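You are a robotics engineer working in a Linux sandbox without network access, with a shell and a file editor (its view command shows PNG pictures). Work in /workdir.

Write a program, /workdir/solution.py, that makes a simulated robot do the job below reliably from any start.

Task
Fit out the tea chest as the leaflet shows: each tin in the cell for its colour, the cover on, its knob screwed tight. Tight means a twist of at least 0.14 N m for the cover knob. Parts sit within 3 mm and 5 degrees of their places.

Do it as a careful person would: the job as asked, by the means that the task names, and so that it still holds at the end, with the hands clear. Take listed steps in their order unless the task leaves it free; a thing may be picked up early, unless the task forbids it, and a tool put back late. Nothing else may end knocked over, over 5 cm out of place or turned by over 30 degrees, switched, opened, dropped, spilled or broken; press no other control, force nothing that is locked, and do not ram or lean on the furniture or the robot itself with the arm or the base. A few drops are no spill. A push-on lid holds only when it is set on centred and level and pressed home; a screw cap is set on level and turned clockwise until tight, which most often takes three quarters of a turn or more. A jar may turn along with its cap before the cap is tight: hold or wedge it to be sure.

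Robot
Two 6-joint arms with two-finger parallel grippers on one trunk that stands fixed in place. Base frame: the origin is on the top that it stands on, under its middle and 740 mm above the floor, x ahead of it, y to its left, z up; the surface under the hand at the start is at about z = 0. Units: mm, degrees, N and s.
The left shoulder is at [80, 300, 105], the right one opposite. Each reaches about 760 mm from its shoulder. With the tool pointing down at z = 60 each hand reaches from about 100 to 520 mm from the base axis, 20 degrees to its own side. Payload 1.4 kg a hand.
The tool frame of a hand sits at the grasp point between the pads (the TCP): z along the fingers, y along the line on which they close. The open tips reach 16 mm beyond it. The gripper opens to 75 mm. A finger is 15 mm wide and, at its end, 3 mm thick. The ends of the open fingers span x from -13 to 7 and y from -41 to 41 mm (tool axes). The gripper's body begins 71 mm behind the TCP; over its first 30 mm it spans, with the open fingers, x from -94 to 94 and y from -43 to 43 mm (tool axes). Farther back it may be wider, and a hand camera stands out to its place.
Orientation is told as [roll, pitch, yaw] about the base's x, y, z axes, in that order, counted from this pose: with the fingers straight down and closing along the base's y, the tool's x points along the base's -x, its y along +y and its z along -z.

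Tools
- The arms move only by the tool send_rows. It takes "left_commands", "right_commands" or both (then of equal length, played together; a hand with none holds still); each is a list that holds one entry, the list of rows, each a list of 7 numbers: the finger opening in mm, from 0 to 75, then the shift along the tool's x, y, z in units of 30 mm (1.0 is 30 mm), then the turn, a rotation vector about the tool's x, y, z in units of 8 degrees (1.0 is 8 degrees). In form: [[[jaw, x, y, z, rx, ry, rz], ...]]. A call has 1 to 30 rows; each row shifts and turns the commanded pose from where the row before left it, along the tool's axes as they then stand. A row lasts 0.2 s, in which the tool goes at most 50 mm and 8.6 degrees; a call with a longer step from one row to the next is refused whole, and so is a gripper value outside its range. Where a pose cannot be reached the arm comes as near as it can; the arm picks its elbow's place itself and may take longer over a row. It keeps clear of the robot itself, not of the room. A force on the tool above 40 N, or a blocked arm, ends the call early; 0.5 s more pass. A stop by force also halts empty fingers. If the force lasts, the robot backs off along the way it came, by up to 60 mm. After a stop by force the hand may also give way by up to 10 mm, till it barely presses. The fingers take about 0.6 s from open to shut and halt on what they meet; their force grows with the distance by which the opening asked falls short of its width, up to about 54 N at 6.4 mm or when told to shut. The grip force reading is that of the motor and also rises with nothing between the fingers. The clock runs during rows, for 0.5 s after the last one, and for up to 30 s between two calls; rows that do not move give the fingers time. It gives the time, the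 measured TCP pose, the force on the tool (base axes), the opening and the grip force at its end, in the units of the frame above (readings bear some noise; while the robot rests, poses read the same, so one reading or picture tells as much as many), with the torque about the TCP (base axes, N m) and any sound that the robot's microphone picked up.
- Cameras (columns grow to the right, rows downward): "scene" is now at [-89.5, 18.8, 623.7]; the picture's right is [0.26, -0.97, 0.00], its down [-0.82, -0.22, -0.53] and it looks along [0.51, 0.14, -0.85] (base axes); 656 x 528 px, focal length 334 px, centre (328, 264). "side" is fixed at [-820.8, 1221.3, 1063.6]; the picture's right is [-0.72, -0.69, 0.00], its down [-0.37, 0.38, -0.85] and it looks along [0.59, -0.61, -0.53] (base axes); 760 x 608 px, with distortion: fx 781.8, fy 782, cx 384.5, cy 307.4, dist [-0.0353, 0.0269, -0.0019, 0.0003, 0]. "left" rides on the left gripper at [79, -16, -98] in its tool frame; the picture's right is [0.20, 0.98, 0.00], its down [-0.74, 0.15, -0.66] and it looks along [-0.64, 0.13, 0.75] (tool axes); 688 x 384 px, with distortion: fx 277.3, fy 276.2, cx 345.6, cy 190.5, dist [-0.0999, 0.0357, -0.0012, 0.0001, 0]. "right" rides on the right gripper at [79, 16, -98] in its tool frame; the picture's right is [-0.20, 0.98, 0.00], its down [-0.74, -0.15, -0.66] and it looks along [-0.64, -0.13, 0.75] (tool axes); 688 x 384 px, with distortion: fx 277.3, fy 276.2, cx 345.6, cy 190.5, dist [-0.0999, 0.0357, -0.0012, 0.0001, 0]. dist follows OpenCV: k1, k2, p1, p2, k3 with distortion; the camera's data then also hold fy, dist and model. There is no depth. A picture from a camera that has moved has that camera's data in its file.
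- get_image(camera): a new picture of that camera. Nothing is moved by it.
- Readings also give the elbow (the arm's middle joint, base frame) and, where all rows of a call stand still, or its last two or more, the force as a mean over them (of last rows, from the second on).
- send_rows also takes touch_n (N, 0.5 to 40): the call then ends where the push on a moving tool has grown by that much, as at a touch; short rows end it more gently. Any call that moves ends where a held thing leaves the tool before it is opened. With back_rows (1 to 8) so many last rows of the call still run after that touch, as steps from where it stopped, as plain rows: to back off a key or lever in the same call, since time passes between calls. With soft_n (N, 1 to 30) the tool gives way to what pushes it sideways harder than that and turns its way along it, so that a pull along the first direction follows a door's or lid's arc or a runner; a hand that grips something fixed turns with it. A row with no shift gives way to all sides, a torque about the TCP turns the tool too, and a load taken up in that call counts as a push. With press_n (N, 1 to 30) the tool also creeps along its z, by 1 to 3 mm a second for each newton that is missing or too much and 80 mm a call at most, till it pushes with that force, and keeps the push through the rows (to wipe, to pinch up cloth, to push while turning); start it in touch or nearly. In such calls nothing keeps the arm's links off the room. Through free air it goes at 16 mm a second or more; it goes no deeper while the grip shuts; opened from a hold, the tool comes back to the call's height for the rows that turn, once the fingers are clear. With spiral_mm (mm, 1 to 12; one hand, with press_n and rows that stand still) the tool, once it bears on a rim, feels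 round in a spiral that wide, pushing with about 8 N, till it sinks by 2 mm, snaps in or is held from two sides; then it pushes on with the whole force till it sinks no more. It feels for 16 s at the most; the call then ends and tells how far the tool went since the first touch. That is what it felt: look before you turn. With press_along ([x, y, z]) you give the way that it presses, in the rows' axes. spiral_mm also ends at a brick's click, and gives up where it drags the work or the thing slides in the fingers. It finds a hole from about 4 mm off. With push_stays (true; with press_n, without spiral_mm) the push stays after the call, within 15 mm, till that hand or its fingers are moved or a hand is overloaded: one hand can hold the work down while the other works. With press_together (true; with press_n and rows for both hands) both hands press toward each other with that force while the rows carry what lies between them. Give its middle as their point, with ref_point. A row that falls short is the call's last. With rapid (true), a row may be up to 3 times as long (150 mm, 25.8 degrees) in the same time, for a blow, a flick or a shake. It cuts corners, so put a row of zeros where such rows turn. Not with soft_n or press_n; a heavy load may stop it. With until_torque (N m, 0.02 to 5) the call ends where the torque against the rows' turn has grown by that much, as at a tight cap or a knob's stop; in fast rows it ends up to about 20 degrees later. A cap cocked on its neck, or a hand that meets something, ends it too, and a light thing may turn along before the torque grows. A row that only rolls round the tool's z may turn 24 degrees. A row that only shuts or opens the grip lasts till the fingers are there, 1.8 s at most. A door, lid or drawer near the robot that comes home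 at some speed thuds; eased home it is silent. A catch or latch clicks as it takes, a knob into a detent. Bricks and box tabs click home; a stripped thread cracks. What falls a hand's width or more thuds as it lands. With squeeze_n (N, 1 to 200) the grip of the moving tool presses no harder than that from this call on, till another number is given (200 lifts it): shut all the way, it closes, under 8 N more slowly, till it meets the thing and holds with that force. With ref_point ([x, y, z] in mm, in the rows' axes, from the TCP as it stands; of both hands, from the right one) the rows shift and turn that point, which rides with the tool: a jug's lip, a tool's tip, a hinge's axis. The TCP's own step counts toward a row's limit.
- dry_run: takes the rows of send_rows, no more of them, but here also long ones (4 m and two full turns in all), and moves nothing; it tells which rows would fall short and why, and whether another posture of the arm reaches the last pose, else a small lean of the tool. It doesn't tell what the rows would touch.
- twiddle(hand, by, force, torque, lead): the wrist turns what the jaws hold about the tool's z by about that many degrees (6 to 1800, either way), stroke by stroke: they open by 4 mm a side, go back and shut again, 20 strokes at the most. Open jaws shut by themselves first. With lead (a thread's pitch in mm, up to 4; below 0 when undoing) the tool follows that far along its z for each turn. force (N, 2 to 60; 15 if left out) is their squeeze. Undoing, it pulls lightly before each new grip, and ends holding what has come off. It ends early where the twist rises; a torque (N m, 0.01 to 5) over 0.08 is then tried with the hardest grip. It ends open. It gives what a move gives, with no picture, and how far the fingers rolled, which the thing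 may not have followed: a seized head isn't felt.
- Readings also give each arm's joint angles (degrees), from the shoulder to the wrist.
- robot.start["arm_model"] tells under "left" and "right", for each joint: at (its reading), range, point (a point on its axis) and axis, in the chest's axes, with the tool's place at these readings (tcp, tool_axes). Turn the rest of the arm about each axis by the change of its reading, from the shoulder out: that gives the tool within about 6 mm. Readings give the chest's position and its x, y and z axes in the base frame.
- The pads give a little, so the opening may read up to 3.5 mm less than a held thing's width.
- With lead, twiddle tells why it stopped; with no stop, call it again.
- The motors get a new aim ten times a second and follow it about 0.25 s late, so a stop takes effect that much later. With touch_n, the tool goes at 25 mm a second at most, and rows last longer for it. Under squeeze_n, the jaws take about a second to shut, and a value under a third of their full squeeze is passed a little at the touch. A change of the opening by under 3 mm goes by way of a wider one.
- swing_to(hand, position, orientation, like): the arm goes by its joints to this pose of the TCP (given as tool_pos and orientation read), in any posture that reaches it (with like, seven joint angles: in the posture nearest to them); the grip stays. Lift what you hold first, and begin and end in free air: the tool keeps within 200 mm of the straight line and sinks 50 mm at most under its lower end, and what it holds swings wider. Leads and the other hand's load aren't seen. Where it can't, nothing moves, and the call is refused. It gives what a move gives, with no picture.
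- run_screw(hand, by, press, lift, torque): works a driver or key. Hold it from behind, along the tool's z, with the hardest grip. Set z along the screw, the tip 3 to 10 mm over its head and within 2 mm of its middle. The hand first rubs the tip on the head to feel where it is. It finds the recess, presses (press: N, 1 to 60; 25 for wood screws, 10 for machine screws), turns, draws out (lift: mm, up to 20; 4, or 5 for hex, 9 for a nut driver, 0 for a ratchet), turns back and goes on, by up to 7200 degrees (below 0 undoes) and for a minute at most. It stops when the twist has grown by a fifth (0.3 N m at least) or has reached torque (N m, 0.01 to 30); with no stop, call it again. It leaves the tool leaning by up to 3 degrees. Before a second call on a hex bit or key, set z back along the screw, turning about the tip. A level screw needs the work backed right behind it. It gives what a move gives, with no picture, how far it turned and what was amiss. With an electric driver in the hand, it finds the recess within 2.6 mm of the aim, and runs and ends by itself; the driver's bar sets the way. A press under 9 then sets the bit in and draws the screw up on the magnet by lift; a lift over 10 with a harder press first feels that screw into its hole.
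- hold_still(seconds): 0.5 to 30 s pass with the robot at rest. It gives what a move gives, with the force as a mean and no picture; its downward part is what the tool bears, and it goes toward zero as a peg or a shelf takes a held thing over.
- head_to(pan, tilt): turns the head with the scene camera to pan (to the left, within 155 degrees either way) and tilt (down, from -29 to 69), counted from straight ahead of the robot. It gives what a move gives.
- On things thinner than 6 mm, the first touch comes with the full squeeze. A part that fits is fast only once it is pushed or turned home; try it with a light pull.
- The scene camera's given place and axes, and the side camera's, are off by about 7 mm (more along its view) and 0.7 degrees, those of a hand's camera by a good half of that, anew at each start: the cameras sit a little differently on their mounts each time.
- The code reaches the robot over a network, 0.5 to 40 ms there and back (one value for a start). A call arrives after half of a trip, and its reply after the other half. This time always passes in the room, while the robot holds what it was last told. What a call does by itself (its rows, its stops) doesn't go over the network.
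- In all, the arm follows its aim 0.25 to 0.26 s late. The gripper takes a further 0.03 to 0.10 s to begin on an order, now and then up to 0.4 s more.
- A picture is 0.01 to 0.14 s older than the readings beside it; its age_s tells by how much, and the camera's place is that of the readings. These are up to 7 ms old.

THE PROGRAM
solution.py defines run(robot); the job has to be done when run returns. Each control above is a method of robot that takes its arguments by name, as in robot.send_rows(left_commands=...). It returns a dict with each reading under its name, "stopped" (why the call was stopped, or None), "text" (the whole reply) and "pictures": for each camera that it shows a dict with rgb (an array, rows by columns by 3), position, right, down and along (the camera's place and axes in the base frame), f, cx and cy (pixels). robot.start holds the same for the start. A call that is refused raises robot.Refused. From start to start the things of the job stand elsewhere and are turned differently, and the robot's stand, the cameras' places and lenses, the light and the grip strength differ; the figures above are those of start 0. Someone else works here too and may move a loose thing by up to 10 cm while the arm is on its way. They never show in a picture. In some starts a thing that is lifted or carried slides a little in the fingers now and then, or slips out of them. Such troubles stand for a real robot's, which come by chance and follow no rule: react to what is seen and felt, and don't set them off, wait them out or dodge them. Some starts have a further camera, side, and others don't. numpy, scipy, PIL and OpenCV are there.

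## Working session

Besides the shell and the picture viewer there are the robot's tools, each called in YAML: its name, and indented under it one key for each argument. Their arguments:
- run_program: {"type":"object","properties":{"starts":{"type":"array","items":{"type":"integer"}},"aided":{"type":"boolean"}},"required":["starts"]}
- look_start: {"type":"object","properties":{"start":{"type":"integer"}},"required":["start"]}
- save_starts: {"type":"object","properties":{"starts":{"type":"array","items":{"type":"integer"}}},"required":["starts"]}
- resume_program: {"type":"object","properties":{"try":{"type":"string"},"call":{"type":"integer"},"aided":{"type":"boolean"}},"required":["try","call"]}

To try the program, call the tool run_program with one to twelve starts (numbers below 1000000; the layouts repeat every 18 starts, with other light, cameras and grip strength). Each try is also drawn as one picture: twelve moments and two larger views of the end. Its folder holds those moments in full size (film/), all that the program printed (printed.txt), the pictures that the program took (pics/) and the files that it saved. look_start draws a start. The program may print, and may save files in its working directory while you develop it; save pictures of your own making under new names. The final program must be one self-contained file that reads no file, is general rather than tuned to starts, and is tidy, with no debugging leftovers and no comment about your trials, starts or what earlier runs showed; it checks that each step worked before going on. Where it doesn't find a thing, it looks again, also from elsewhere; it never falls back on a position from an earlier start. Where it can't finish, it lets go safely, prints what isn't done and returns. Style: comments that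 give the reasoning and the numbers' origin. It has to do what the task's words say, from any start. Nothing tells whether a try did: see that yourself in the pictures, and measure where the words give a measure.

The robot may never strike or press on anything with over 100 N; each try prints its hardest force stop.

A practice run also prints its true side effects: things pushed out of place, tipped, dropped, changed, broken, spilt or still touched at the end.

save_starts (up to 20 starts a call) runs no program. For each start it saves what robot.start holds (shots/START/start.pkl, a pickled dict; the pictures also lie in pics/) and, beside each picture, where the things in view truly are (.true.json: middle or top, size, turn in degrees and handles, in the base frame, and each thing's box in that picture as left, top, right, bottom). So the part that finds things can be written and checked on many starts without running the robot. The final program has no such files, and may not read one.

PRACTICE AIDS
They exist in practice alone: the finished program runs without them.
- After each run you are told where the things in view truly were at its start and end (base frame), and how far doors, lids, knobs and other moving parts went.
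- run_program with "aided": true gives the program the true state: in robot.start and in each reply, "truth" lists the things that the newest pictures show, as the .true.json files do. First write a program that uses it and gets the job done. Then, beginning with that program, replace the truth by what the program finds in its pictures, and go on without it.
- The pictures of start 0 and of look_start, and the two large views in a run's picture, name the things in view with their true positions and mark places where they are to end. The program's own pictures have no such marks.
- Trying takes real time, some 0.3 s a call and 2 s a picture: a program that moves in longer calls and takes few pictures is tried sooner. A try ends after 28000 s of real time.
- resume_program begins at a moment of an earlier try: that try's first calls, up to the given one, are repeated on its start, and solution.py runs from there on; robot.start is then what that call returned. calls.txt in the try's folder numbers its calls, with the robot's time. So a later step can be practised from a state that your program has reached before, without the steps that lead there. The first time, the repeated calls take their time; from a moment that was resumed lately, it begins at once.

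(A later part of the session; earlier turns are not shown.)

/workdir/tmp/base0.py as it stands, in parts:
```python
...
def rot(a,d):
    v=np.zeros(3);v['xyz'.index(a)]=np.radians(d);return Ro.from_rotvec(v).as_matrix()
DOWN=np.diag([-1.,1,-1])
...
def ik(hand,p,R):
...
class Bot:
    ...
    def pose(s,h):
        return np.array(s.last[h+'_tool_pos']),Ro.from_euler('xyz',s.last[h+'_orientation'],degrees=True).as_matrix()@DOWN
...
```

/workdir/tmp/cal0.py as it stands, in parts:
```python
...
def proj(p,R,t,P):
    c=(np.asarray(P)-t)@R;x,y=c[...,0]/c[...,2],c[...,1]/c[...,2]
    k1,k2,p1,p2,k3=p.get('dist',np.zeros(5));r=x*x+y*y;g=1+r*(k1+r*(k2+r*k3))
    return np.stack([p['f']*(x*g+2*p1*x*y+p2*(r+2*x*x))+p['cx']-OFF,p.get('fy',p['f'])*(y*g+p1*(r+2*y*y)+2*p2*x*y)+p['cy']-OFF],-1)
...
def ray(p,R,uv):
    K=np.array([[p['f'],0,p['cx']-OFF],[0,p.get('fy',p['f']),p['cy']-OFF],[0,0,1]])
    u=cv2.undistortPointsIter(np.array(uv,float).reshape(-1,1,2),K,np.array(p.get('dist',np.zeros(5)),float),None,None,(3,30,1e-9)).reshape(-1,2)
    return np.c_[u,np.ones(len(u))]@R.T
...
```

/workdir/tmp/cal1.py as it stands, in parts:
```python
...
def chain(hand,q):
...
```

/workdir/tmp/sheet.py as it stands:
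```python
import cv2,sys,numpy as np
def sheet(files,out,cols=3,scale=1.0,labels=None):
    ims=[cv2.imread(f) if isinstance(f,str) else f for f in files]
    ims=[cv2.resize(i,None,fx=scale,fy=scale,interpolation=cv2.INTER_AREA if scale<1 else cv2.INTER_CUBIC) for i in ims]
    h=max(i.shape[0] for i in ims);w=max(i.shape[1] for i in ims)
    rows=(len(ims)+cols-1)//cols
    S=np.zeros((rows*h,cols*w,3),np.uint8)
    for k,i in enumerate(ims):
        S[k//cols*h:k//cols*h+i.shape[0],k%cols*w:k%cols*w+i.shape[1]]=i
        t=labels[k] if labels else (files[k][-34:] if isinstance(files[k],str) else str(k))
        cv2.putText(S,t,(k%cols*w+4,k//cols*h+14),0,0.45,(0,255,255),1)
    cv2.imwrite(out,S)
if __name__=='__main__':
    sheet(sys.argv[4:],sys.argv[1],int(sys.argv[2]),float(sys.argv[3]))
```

View /workdir/tmp/a.png

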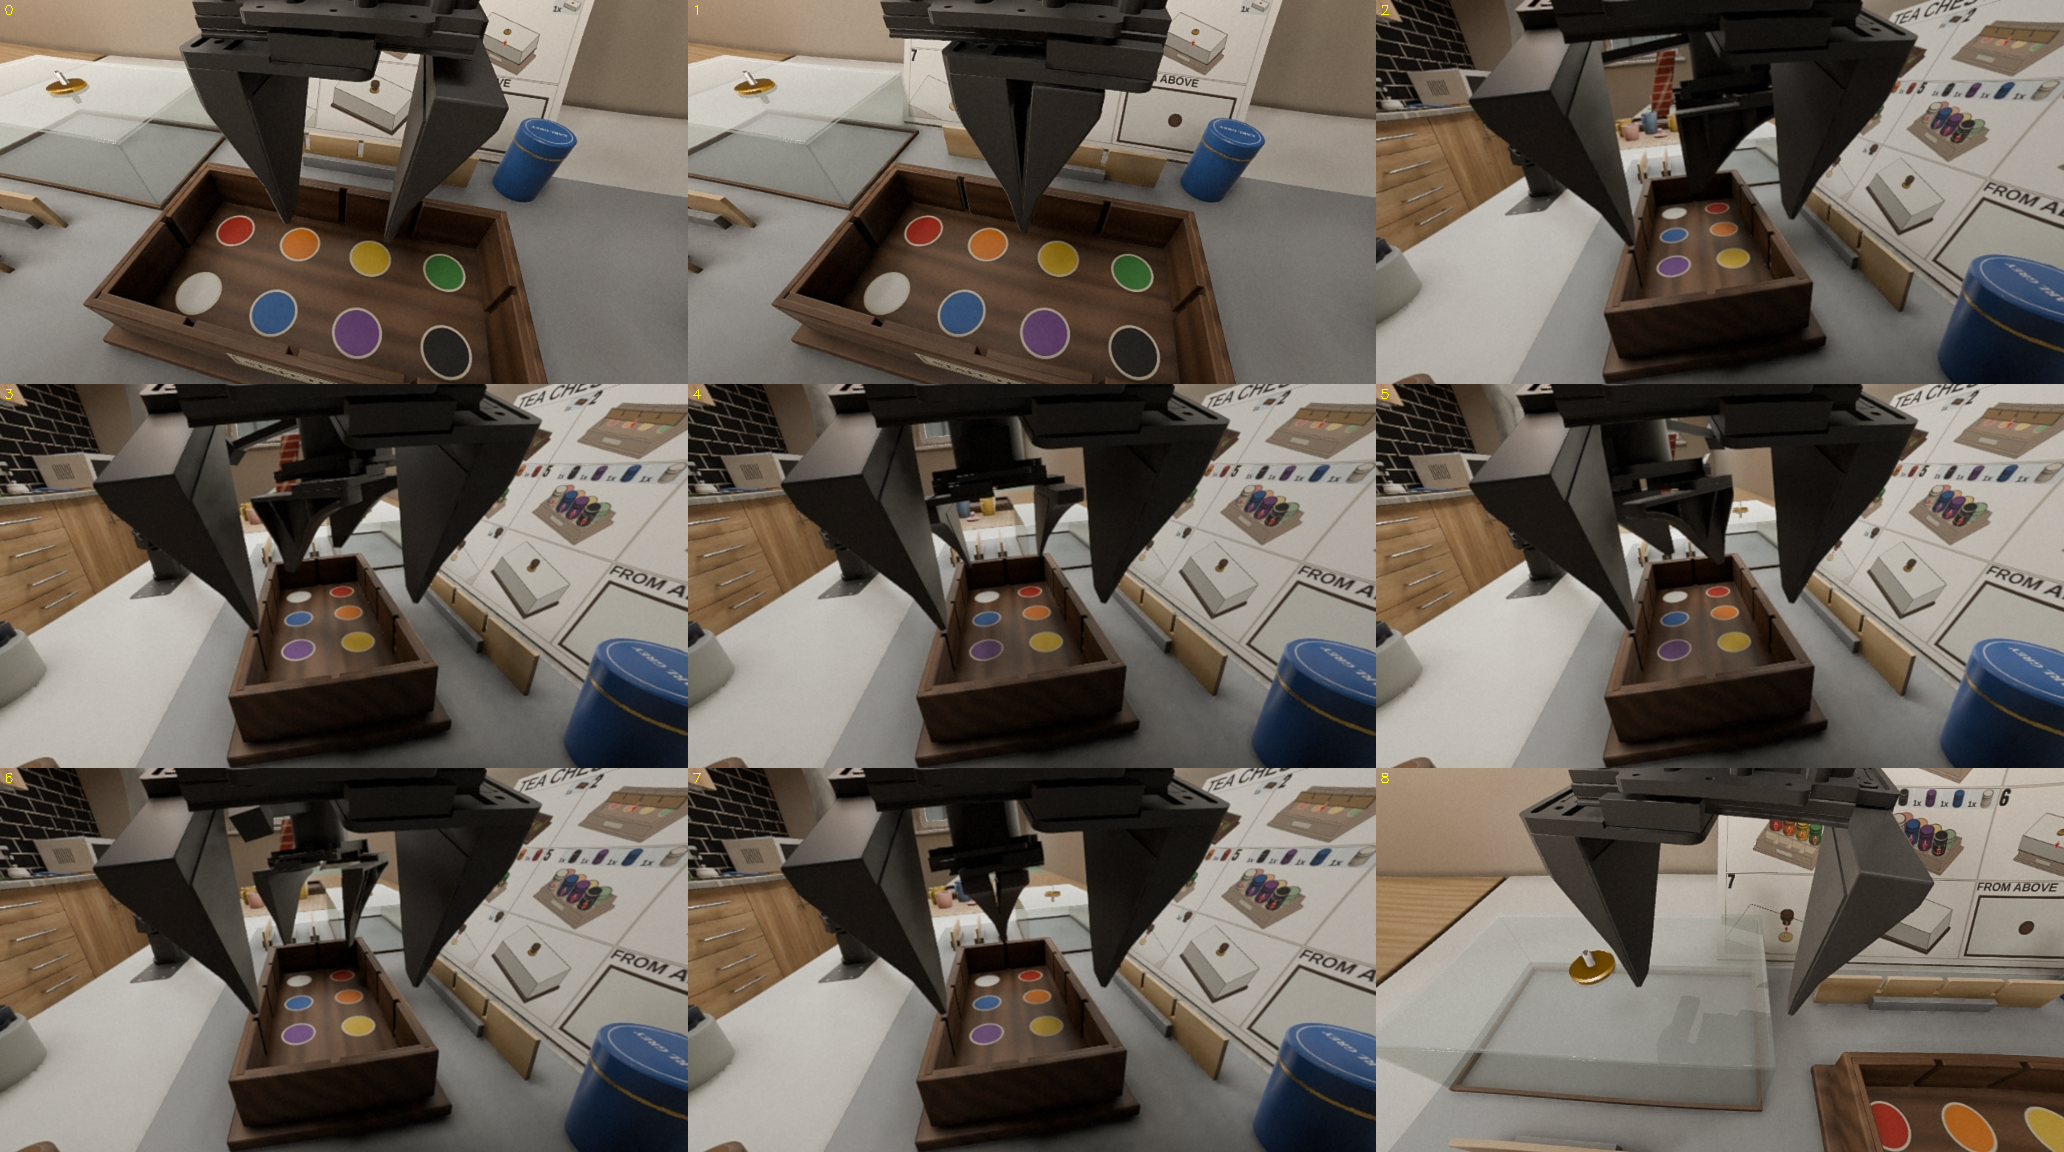

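View /workdir/tmp/b.png

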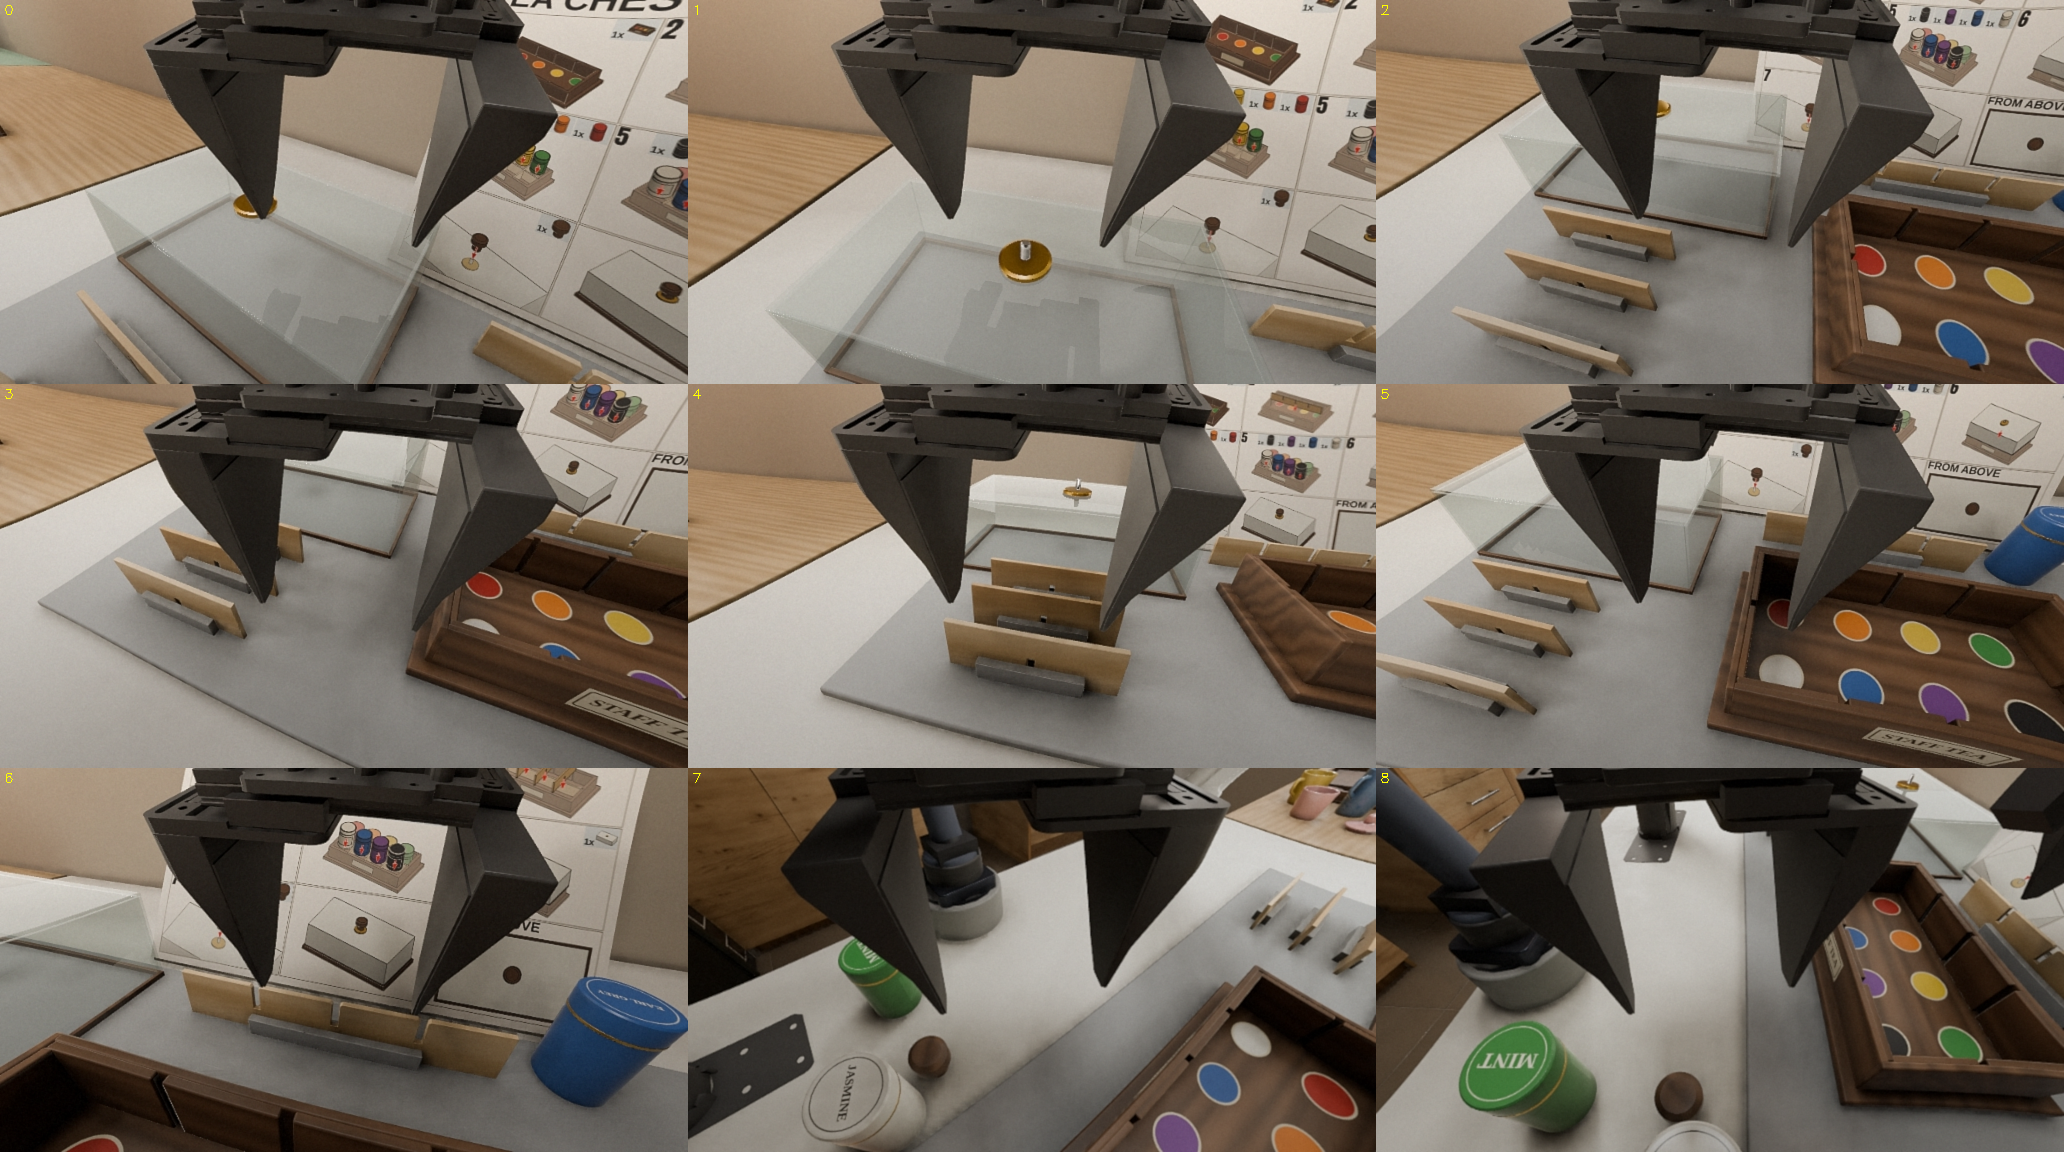

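```bash
cd /workdir
python3 -c "
import sys;sys.path.insert(0,'/workdir/tmp')
from sheet import *
import glob
fs=sorted(glob.glob('runs/005_start4/pics/*.png'))[4:]
def z(f,x0,y0,w,h,s,g=0.55,step=20):
    im=cv2.imread(f) if isinstance(f,str) else f
    im=cv2.warpAffine(im,np.array([[s,0,-x0*s],[0,s,-y0*s]],float),(int(w*s),int(h*s)),flags=cv2.INTER_CUBIC)
    im=(255*(im/255)**g).astype(np.uint8)
    for x in range(x0,x0+w,step):
        cv2.putText(im,str(x),(int((x-x0)*s),10),0,.35,(0,0,255))
        for y in range(y0,y0+h,step): cv2.circle(im,(int((x-x0)*s),int((y-y0)*s)),1,(0,0,255))
    for y in range(y0,y0+h,step): cv2.putText(im,str(y),(0,int((y-y0)*s)),0,.35,(0,0,255))
    return im
cv2.imwrite('tmp/a.png',np.hstack([z(fs[12],120,120,440,264,3),z(fs[3],260,120,180,264,3)]))
"
```

```text
(no output)
```

View /workdir/tmp/a.png

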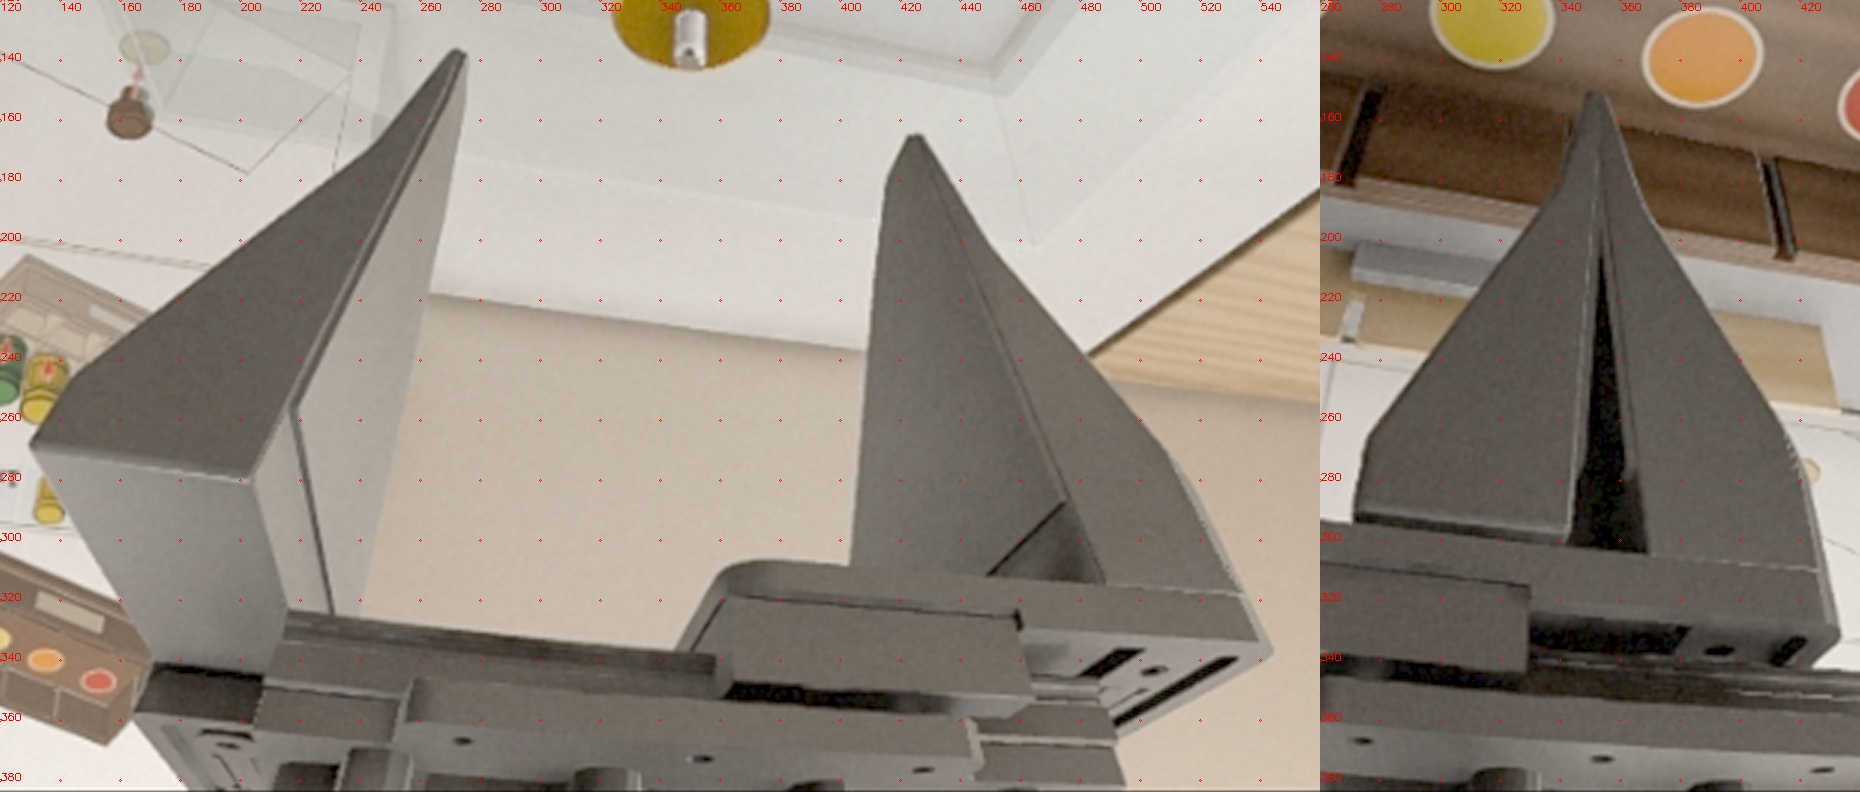

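```bash
cd /workdir/tmp; cat > fing.py <<'E'
from cal1 import *
from collections import defaultdict
Ms=defaultdict(list)
for s in range(18):
    st=pickle.load(open('../shots/%d/start.pkl'%s,'rb'))
    for h in('left','right'):
        R=Ro.from_euler('xyz',st[h+'_orientation'],degrees=True).as_matrix()@DOWN;c=st['pictures'][h]
        M=(R.T@np.array([c['right'],c['down'],c['along']]).T,R.T@(c['position']-st[h+'_tool_pos']));Ms[h].append(M)
        if s<5 and h=='left':print(s,h,M[1],M[0].T.ravel(),c['f'],c['rgb'].shape,st['pictures']['scene']['f'],st['pictures']['scene'].get('dist'))
MR=Ro.from_matrix([m[0] for m in Ms['left']]).mean().as_matrix();Mt=np.mean([m[1] for m in Ms['left']],0);print(MR.T.round(4).tolist(),Mt,np.std([m[1] for m in Ms['left']],0))
p=pickle.load(open('../shots/4/start.pkl','rb'))['pictures']['left']
MR=Ro.from_rotvec([.3,-.3,0],degrees=True).as_matrix()@MR;Mt=Mt+[0,-1.3,-.5]
def tri(a,b,s):
    d=ray(p,MR,[a,b]);d/=np.linalg.norm(d,axis=1)[:,None];o=[Mt-[0,37.5*s,0],Mt]
    A=[np.eye(3)-np.outer(x,x) for x in d];X=np.linalg.solve(sum(A),sum(a@t for a,t in zip(A,o)));return X,np.linalg.norm(A[0]@(X-o[0]))
for a,b,s in(((272,136.5),(350.5,151),-1),((246,167),(335,186),-1),((143,247),(276,266),-1),((130,267),(271,290),-1),((203,280),(343,296),-1),((426,165),(351.5,151),1),((452,204),(370,192),1),((509,271),(412,262),1),((544,337),(433,332),1)):print(tri(a,b,s))
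for a,s in(((272,136.5),-1),((275.5,150),-1),((217,257),-1),((241,325),-1),((424,165),1),((415,181),1),((474,287),1),((404,305),1)):
    d=ray(p,MR,[a])[0];print(Mt+d*(37.5*s-Mt[1])/d[1])
E
python3 fing.py
cat > ov0.py <<'E'
from cal1 import *
from sheet import sheet
D=pickle.load(open('../runs/003_start4/cal.pk','rb'))
def ortho(d,o,u,v,w,h,s):
    g=np.mgrid[0:int(h*s),0:int(w*s)]/s;P=np.array(o)+g[1][...,None]*np.array(u)+g[0][...,None]*np.array(v)
    q=proj(d['p'],*d['cam'],P).astype(np.float32);return cv2.remap(d['p']['rgb'][...,::-1].copy(),q[...,0],q[...,1],cv2.INTER_CUBIC),(q[...,0]>0)&(q[...,0]<687)&(q[...,1]>0)&(q[...,1]<383)&((q[...,1]<135+.9*np.minimum(abs(q[...,0]-272),abs(q[...,0]-420))))
PT=np.load('../runs/003_start4/pts.npy');m=PT[(PT[:,0]>500)&(PT[:,2]>15)&(abs(PT[:,1])<160)]
print('leaflet',np.polyfit(m[:,2],m[:,0],1),m[:,2].max())
ims=[]
for z in(16,56,58,60):
    r=[ortho(d,[338+80,15+140,z],[0,-1,0],[-1,0,0],280,160,3.4) for d in D]
    A=np.array([np.where(m[...,None],i,np.nan) for i,m in r],np.float32);ims.append((255*(np.nan_to_num(np.nanmedian(A,0))/255)**.65).astype(np.uint8))
sheet(ims,'a.png',2)
E
python3 ov0.py 2>&1 | grep -v -i warn
```

```text
0 left [ 77.95 -16.88 -98.81] [ 0.2   0.98  0.   -0.74  0.15 -0.66 -0.64  0.13  0.75] 277.3 (384, 688, 3) 333.5 None
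1 left [ 77.77 -16.13 -99.05] [ 0.2   0.98 -0.   -0.74  0.15 -0.66 -0.64  0.13  0.75] 277.3 (384, 688, 3) 293.9 None
2 left [ 78.15 -16.68 -98.61] [ 0.2   0.98 -0.   -0.74  0.15 -0.66 -0.64  0.13  0.75] 277.3 (384, 688, 3) 253.1 None
3 left [ 77.99 -16.69 -98.64] [ 0.2   0.98  0.   -0.74  0.16 -0.66 -0.64  0.13  0.75] 277.3 (384, 688, 3) 309.6 None
4 left [ 78.14 -15.76 -98.91] [ 0.2   0.98 -0.   -0.74  0.15 -0.66 -0.64  0.13  0.75] 277.3 (384, 688, 3) 285.2 None
[[0.2027, 0.9792, 0.0002], [-0.7387, 0.153, -0.6564], [-0.6428, 0.1329, 0.7544]] [ 78.25 -16.25 -98.72] [0.58 0.53 0.41]
(array([ 6.86, -0.82, 13.11]), np.float64(0.18713507619985278))
(array([ 3.75, -6.86, -9.62]), np.float64(0.9590862548694804))
(array([  7.24, -23.43, -54.72]), np.float64(0.003150012359009223))
(array([  7.  , -23.43, -61.68]), np.float64(0.46406086251341777))
(array([  7.81,  -3.82, -62.14]), np.float64(0.15915247269470986))
(array([ 8.23, -0.72, 10.56]), np.float64(0.10972469097787793))
(array([  5.03,   7.7 , -12.49]), np.float64(0.24191458204338875))
(array([  6.49,  19.67, -46.36]), np.float64(0.2850645448846377))
(array([  5.01,  22.71, -68.71]), np.float64(0.18602403196355385))
[  9.83 -37.5    8.76]
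[ -4.97 -37.5   20.  ]
[ 15.95 -37.5  -59.93]
[-48.43 -37.5  -51.44]
[ 5.69 37.5  13.99]
[-6.24 37.5  15.39]
[  9.74  37.5  -56.  ]
[-45.26  37.5  -35.54]
leaflet [  0.58 534.2 ] 195.05578074966078
```

View /workdir/tmp/a.png

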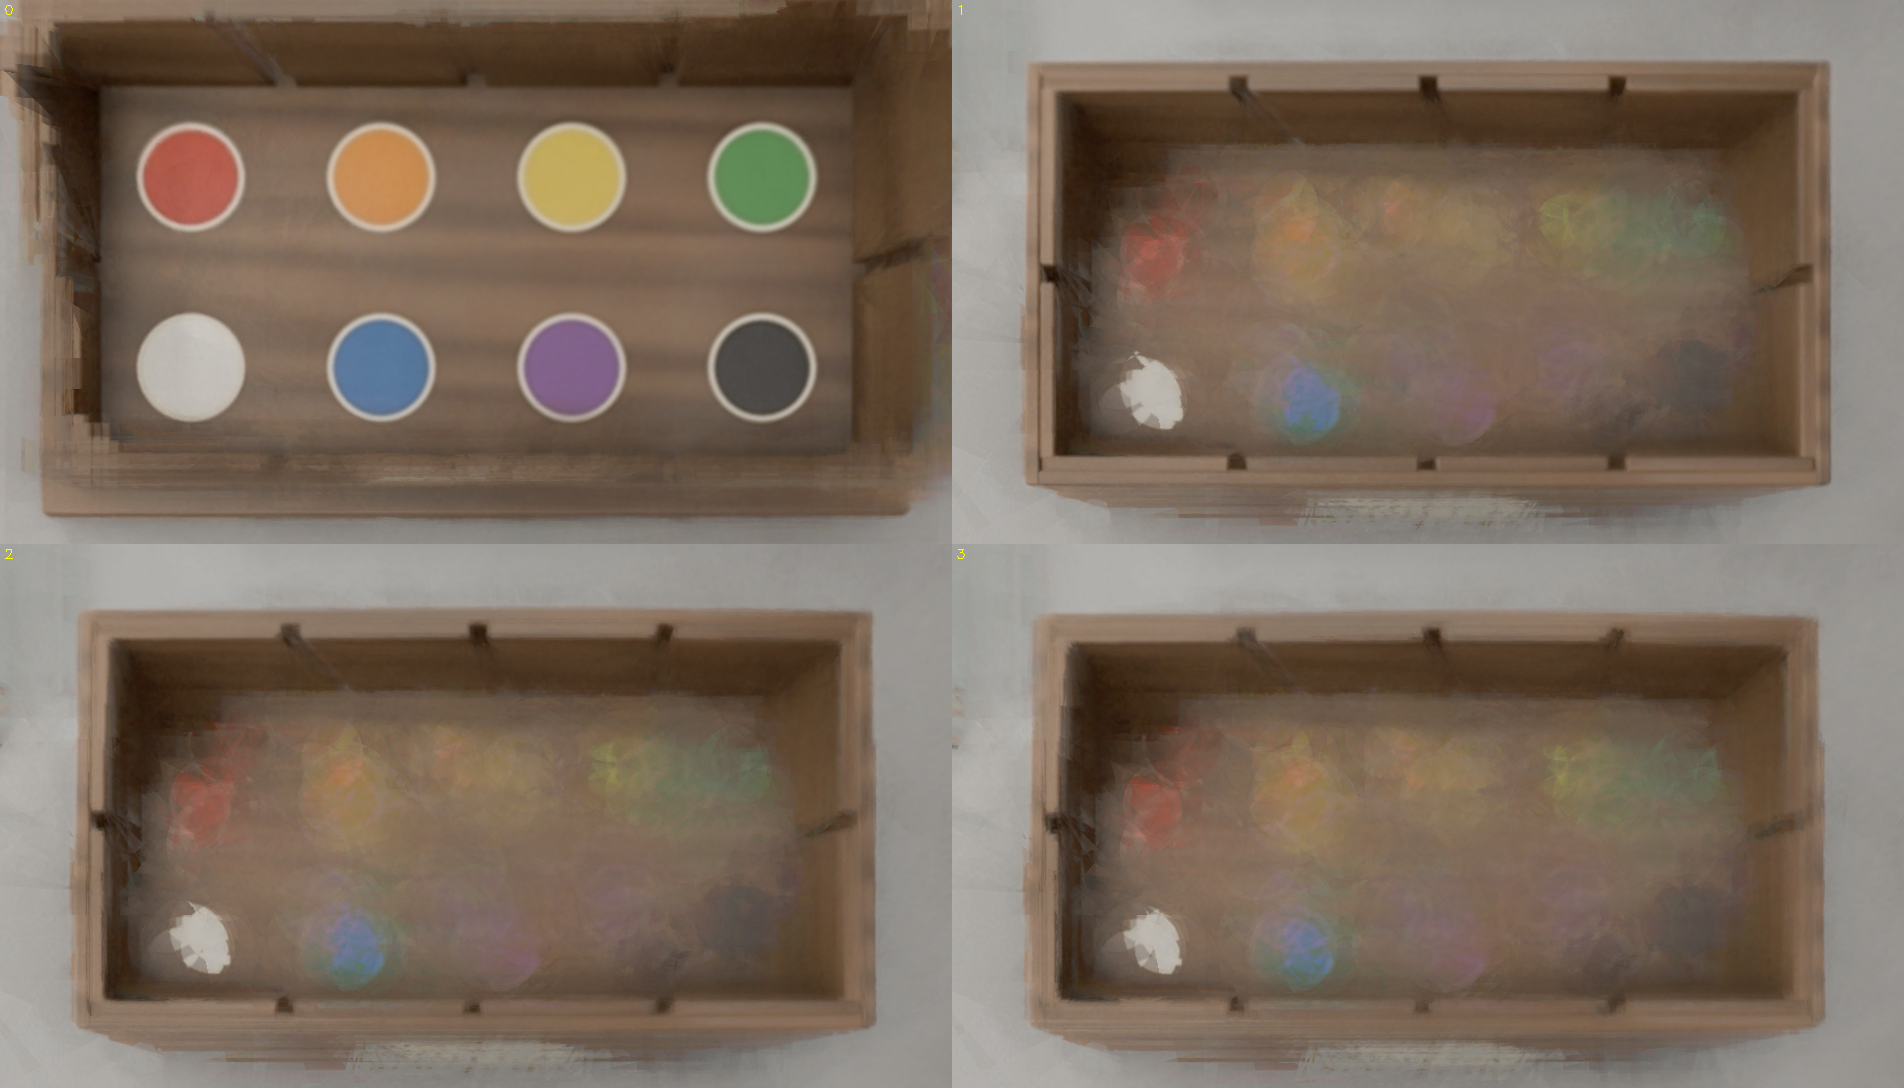

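```bash
cd /workdir/tmp
cat > stiff.py <<'E'
from cal1 import *
import re
for run in('../runs/003_start4','../runs/003_start7'):
  L=[l for l in open(run+'/printed.txt') if ' dq ' in l];X=[];Y=[]
  M={float(l.split()[-1]):np.array(re.search(r'dq \[(.*?)\]',l).group(1).split(),float) for l in L}
  for f in sorted(glob.glob(run+'/p*_left.pkl')+glob.glob(run+'/p*_right.pkl')):
    d=pickle.load(open(f,'rb'))['last'];h=f.split('_')[-1][:-4]
    q=ik(h,d[h+'_tool_pos'],Ro.from_euler('xyz',d[h+'_orientation'],degrees=True).as_matrix()@DOWN);P,A,p,R=chain(h,q)
    tau=np.cross(A,p-P)@d[h+'_ft_force']/1000+A@d[h+'_moment'];X.append(M[d['clock']]);Y.append(tau)
  X=np.array(X);Y=np.array(Y)
  for j in range(6):
    c=np.polyfit(X[:,j],Y[:,j],1);print(j,'kp %.1f'%(c[0]*57.3),'off %.2f'%c[1],'res %.3f'%np.std(Y[:,j]-np.polyval(c,X[:,j])),'lag+ %.2f lag- %.2f'%(X[X[:,j]>0,j].mean(),X[X[:,j]<0,j].mean()),'sd %.2f'%X[X[:,j]>0,j].std())
for y0 in(15,215):
  q=ik('left',[338,y0,90],rot('z',-90)@DOWN);P,A,p,R=chain('left',q);J=np.cross(A,p-P).T
  print(q,'\nmm/deg\n',J/57.3,'\nmm/N\n',J@np.diag(1/np.array([80,80,80,10,10,10]))@J.T/1000)
E
python3 stiff.py
```

```text
0 kp 6.5 off -0.00 res 0.337 lag+ 0.28 lag- -0.27 sd 0.12
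1 kp -13.9 off 0.04 res 0.324 lag+ 0.51 lag- -0.76 sd 0.20
2 kp 58.8 off -0.32 res 0.500 lag+ 0.88 lag- -0.34 sd 0.41
3 kp -48.4 off -0.02 res 0.419 lag+ 0.35 lag- -0.52 sd 0.16
4 kp 0.4 off 0.02 res 0.132 lag+ 0.52 lag- -0.44 sd 0.19
5 kp -1.0 off 0.01 res 0.107 lag+ 0.52 lag- -0.43 sd 0.19
0 kp 15.1 off -0.03 res 0.396 lag+ 0.23 lag- -0.27 sd 0.13
1 kp -12.3 off 0.08 res 0.322 lag+ 0.56 lag- -0.81 sd 0.25
2 kp 47.3 off -0.13 res 0.637 lag+ 0.90 lag- -0.46 sd 0.46
3 kp -35.5 off 0.11 res 0.560 lag+ 0.45 lag- -0.50 sd 0.20
4 kp 1.5 off 0.00 res 0.124 lag+ 0.57 lag- -0.47 sd 0.16
5 kp 1.3 off 0.00 res 0.108 lag+ 0.49 lag- -0.39 sd 0.20
[ 49.8   37.01  63.46  79.53  90.   -40.2 ] 
mm/deg
 [[-4.97 -0.17 -2.54 -2.71  2.22 -0.77]
 [-4.85  0.2   3.01  3.2   1.87 -0.  ]
 [-0.   -6.58 -3.81  0.59  0.5   0.  ]] 
mm/N
 [[ 5.49 -0.81  0.28]
 [-0.81  5.86  0.4 ]
 [ 0.28  0.4   2.57]]
[ 24.89   8.02 103.97  68.01  90.   -65.11] 
mm/deg
 [[-1.48 -0.24 -4.38 -3.8   1.22 -0.77]
 [-4.85  0.11  2.03  1.77  2.63 -0.  ]
 [-0.   -4.68 -4.03  0.32  0.7  -0.  ]] 
mm/N
 [[ 6.31 -1.22  0.65]
 [-1.22  4.43  0.43]
 [ 0.65  0.43  1.76]]
```

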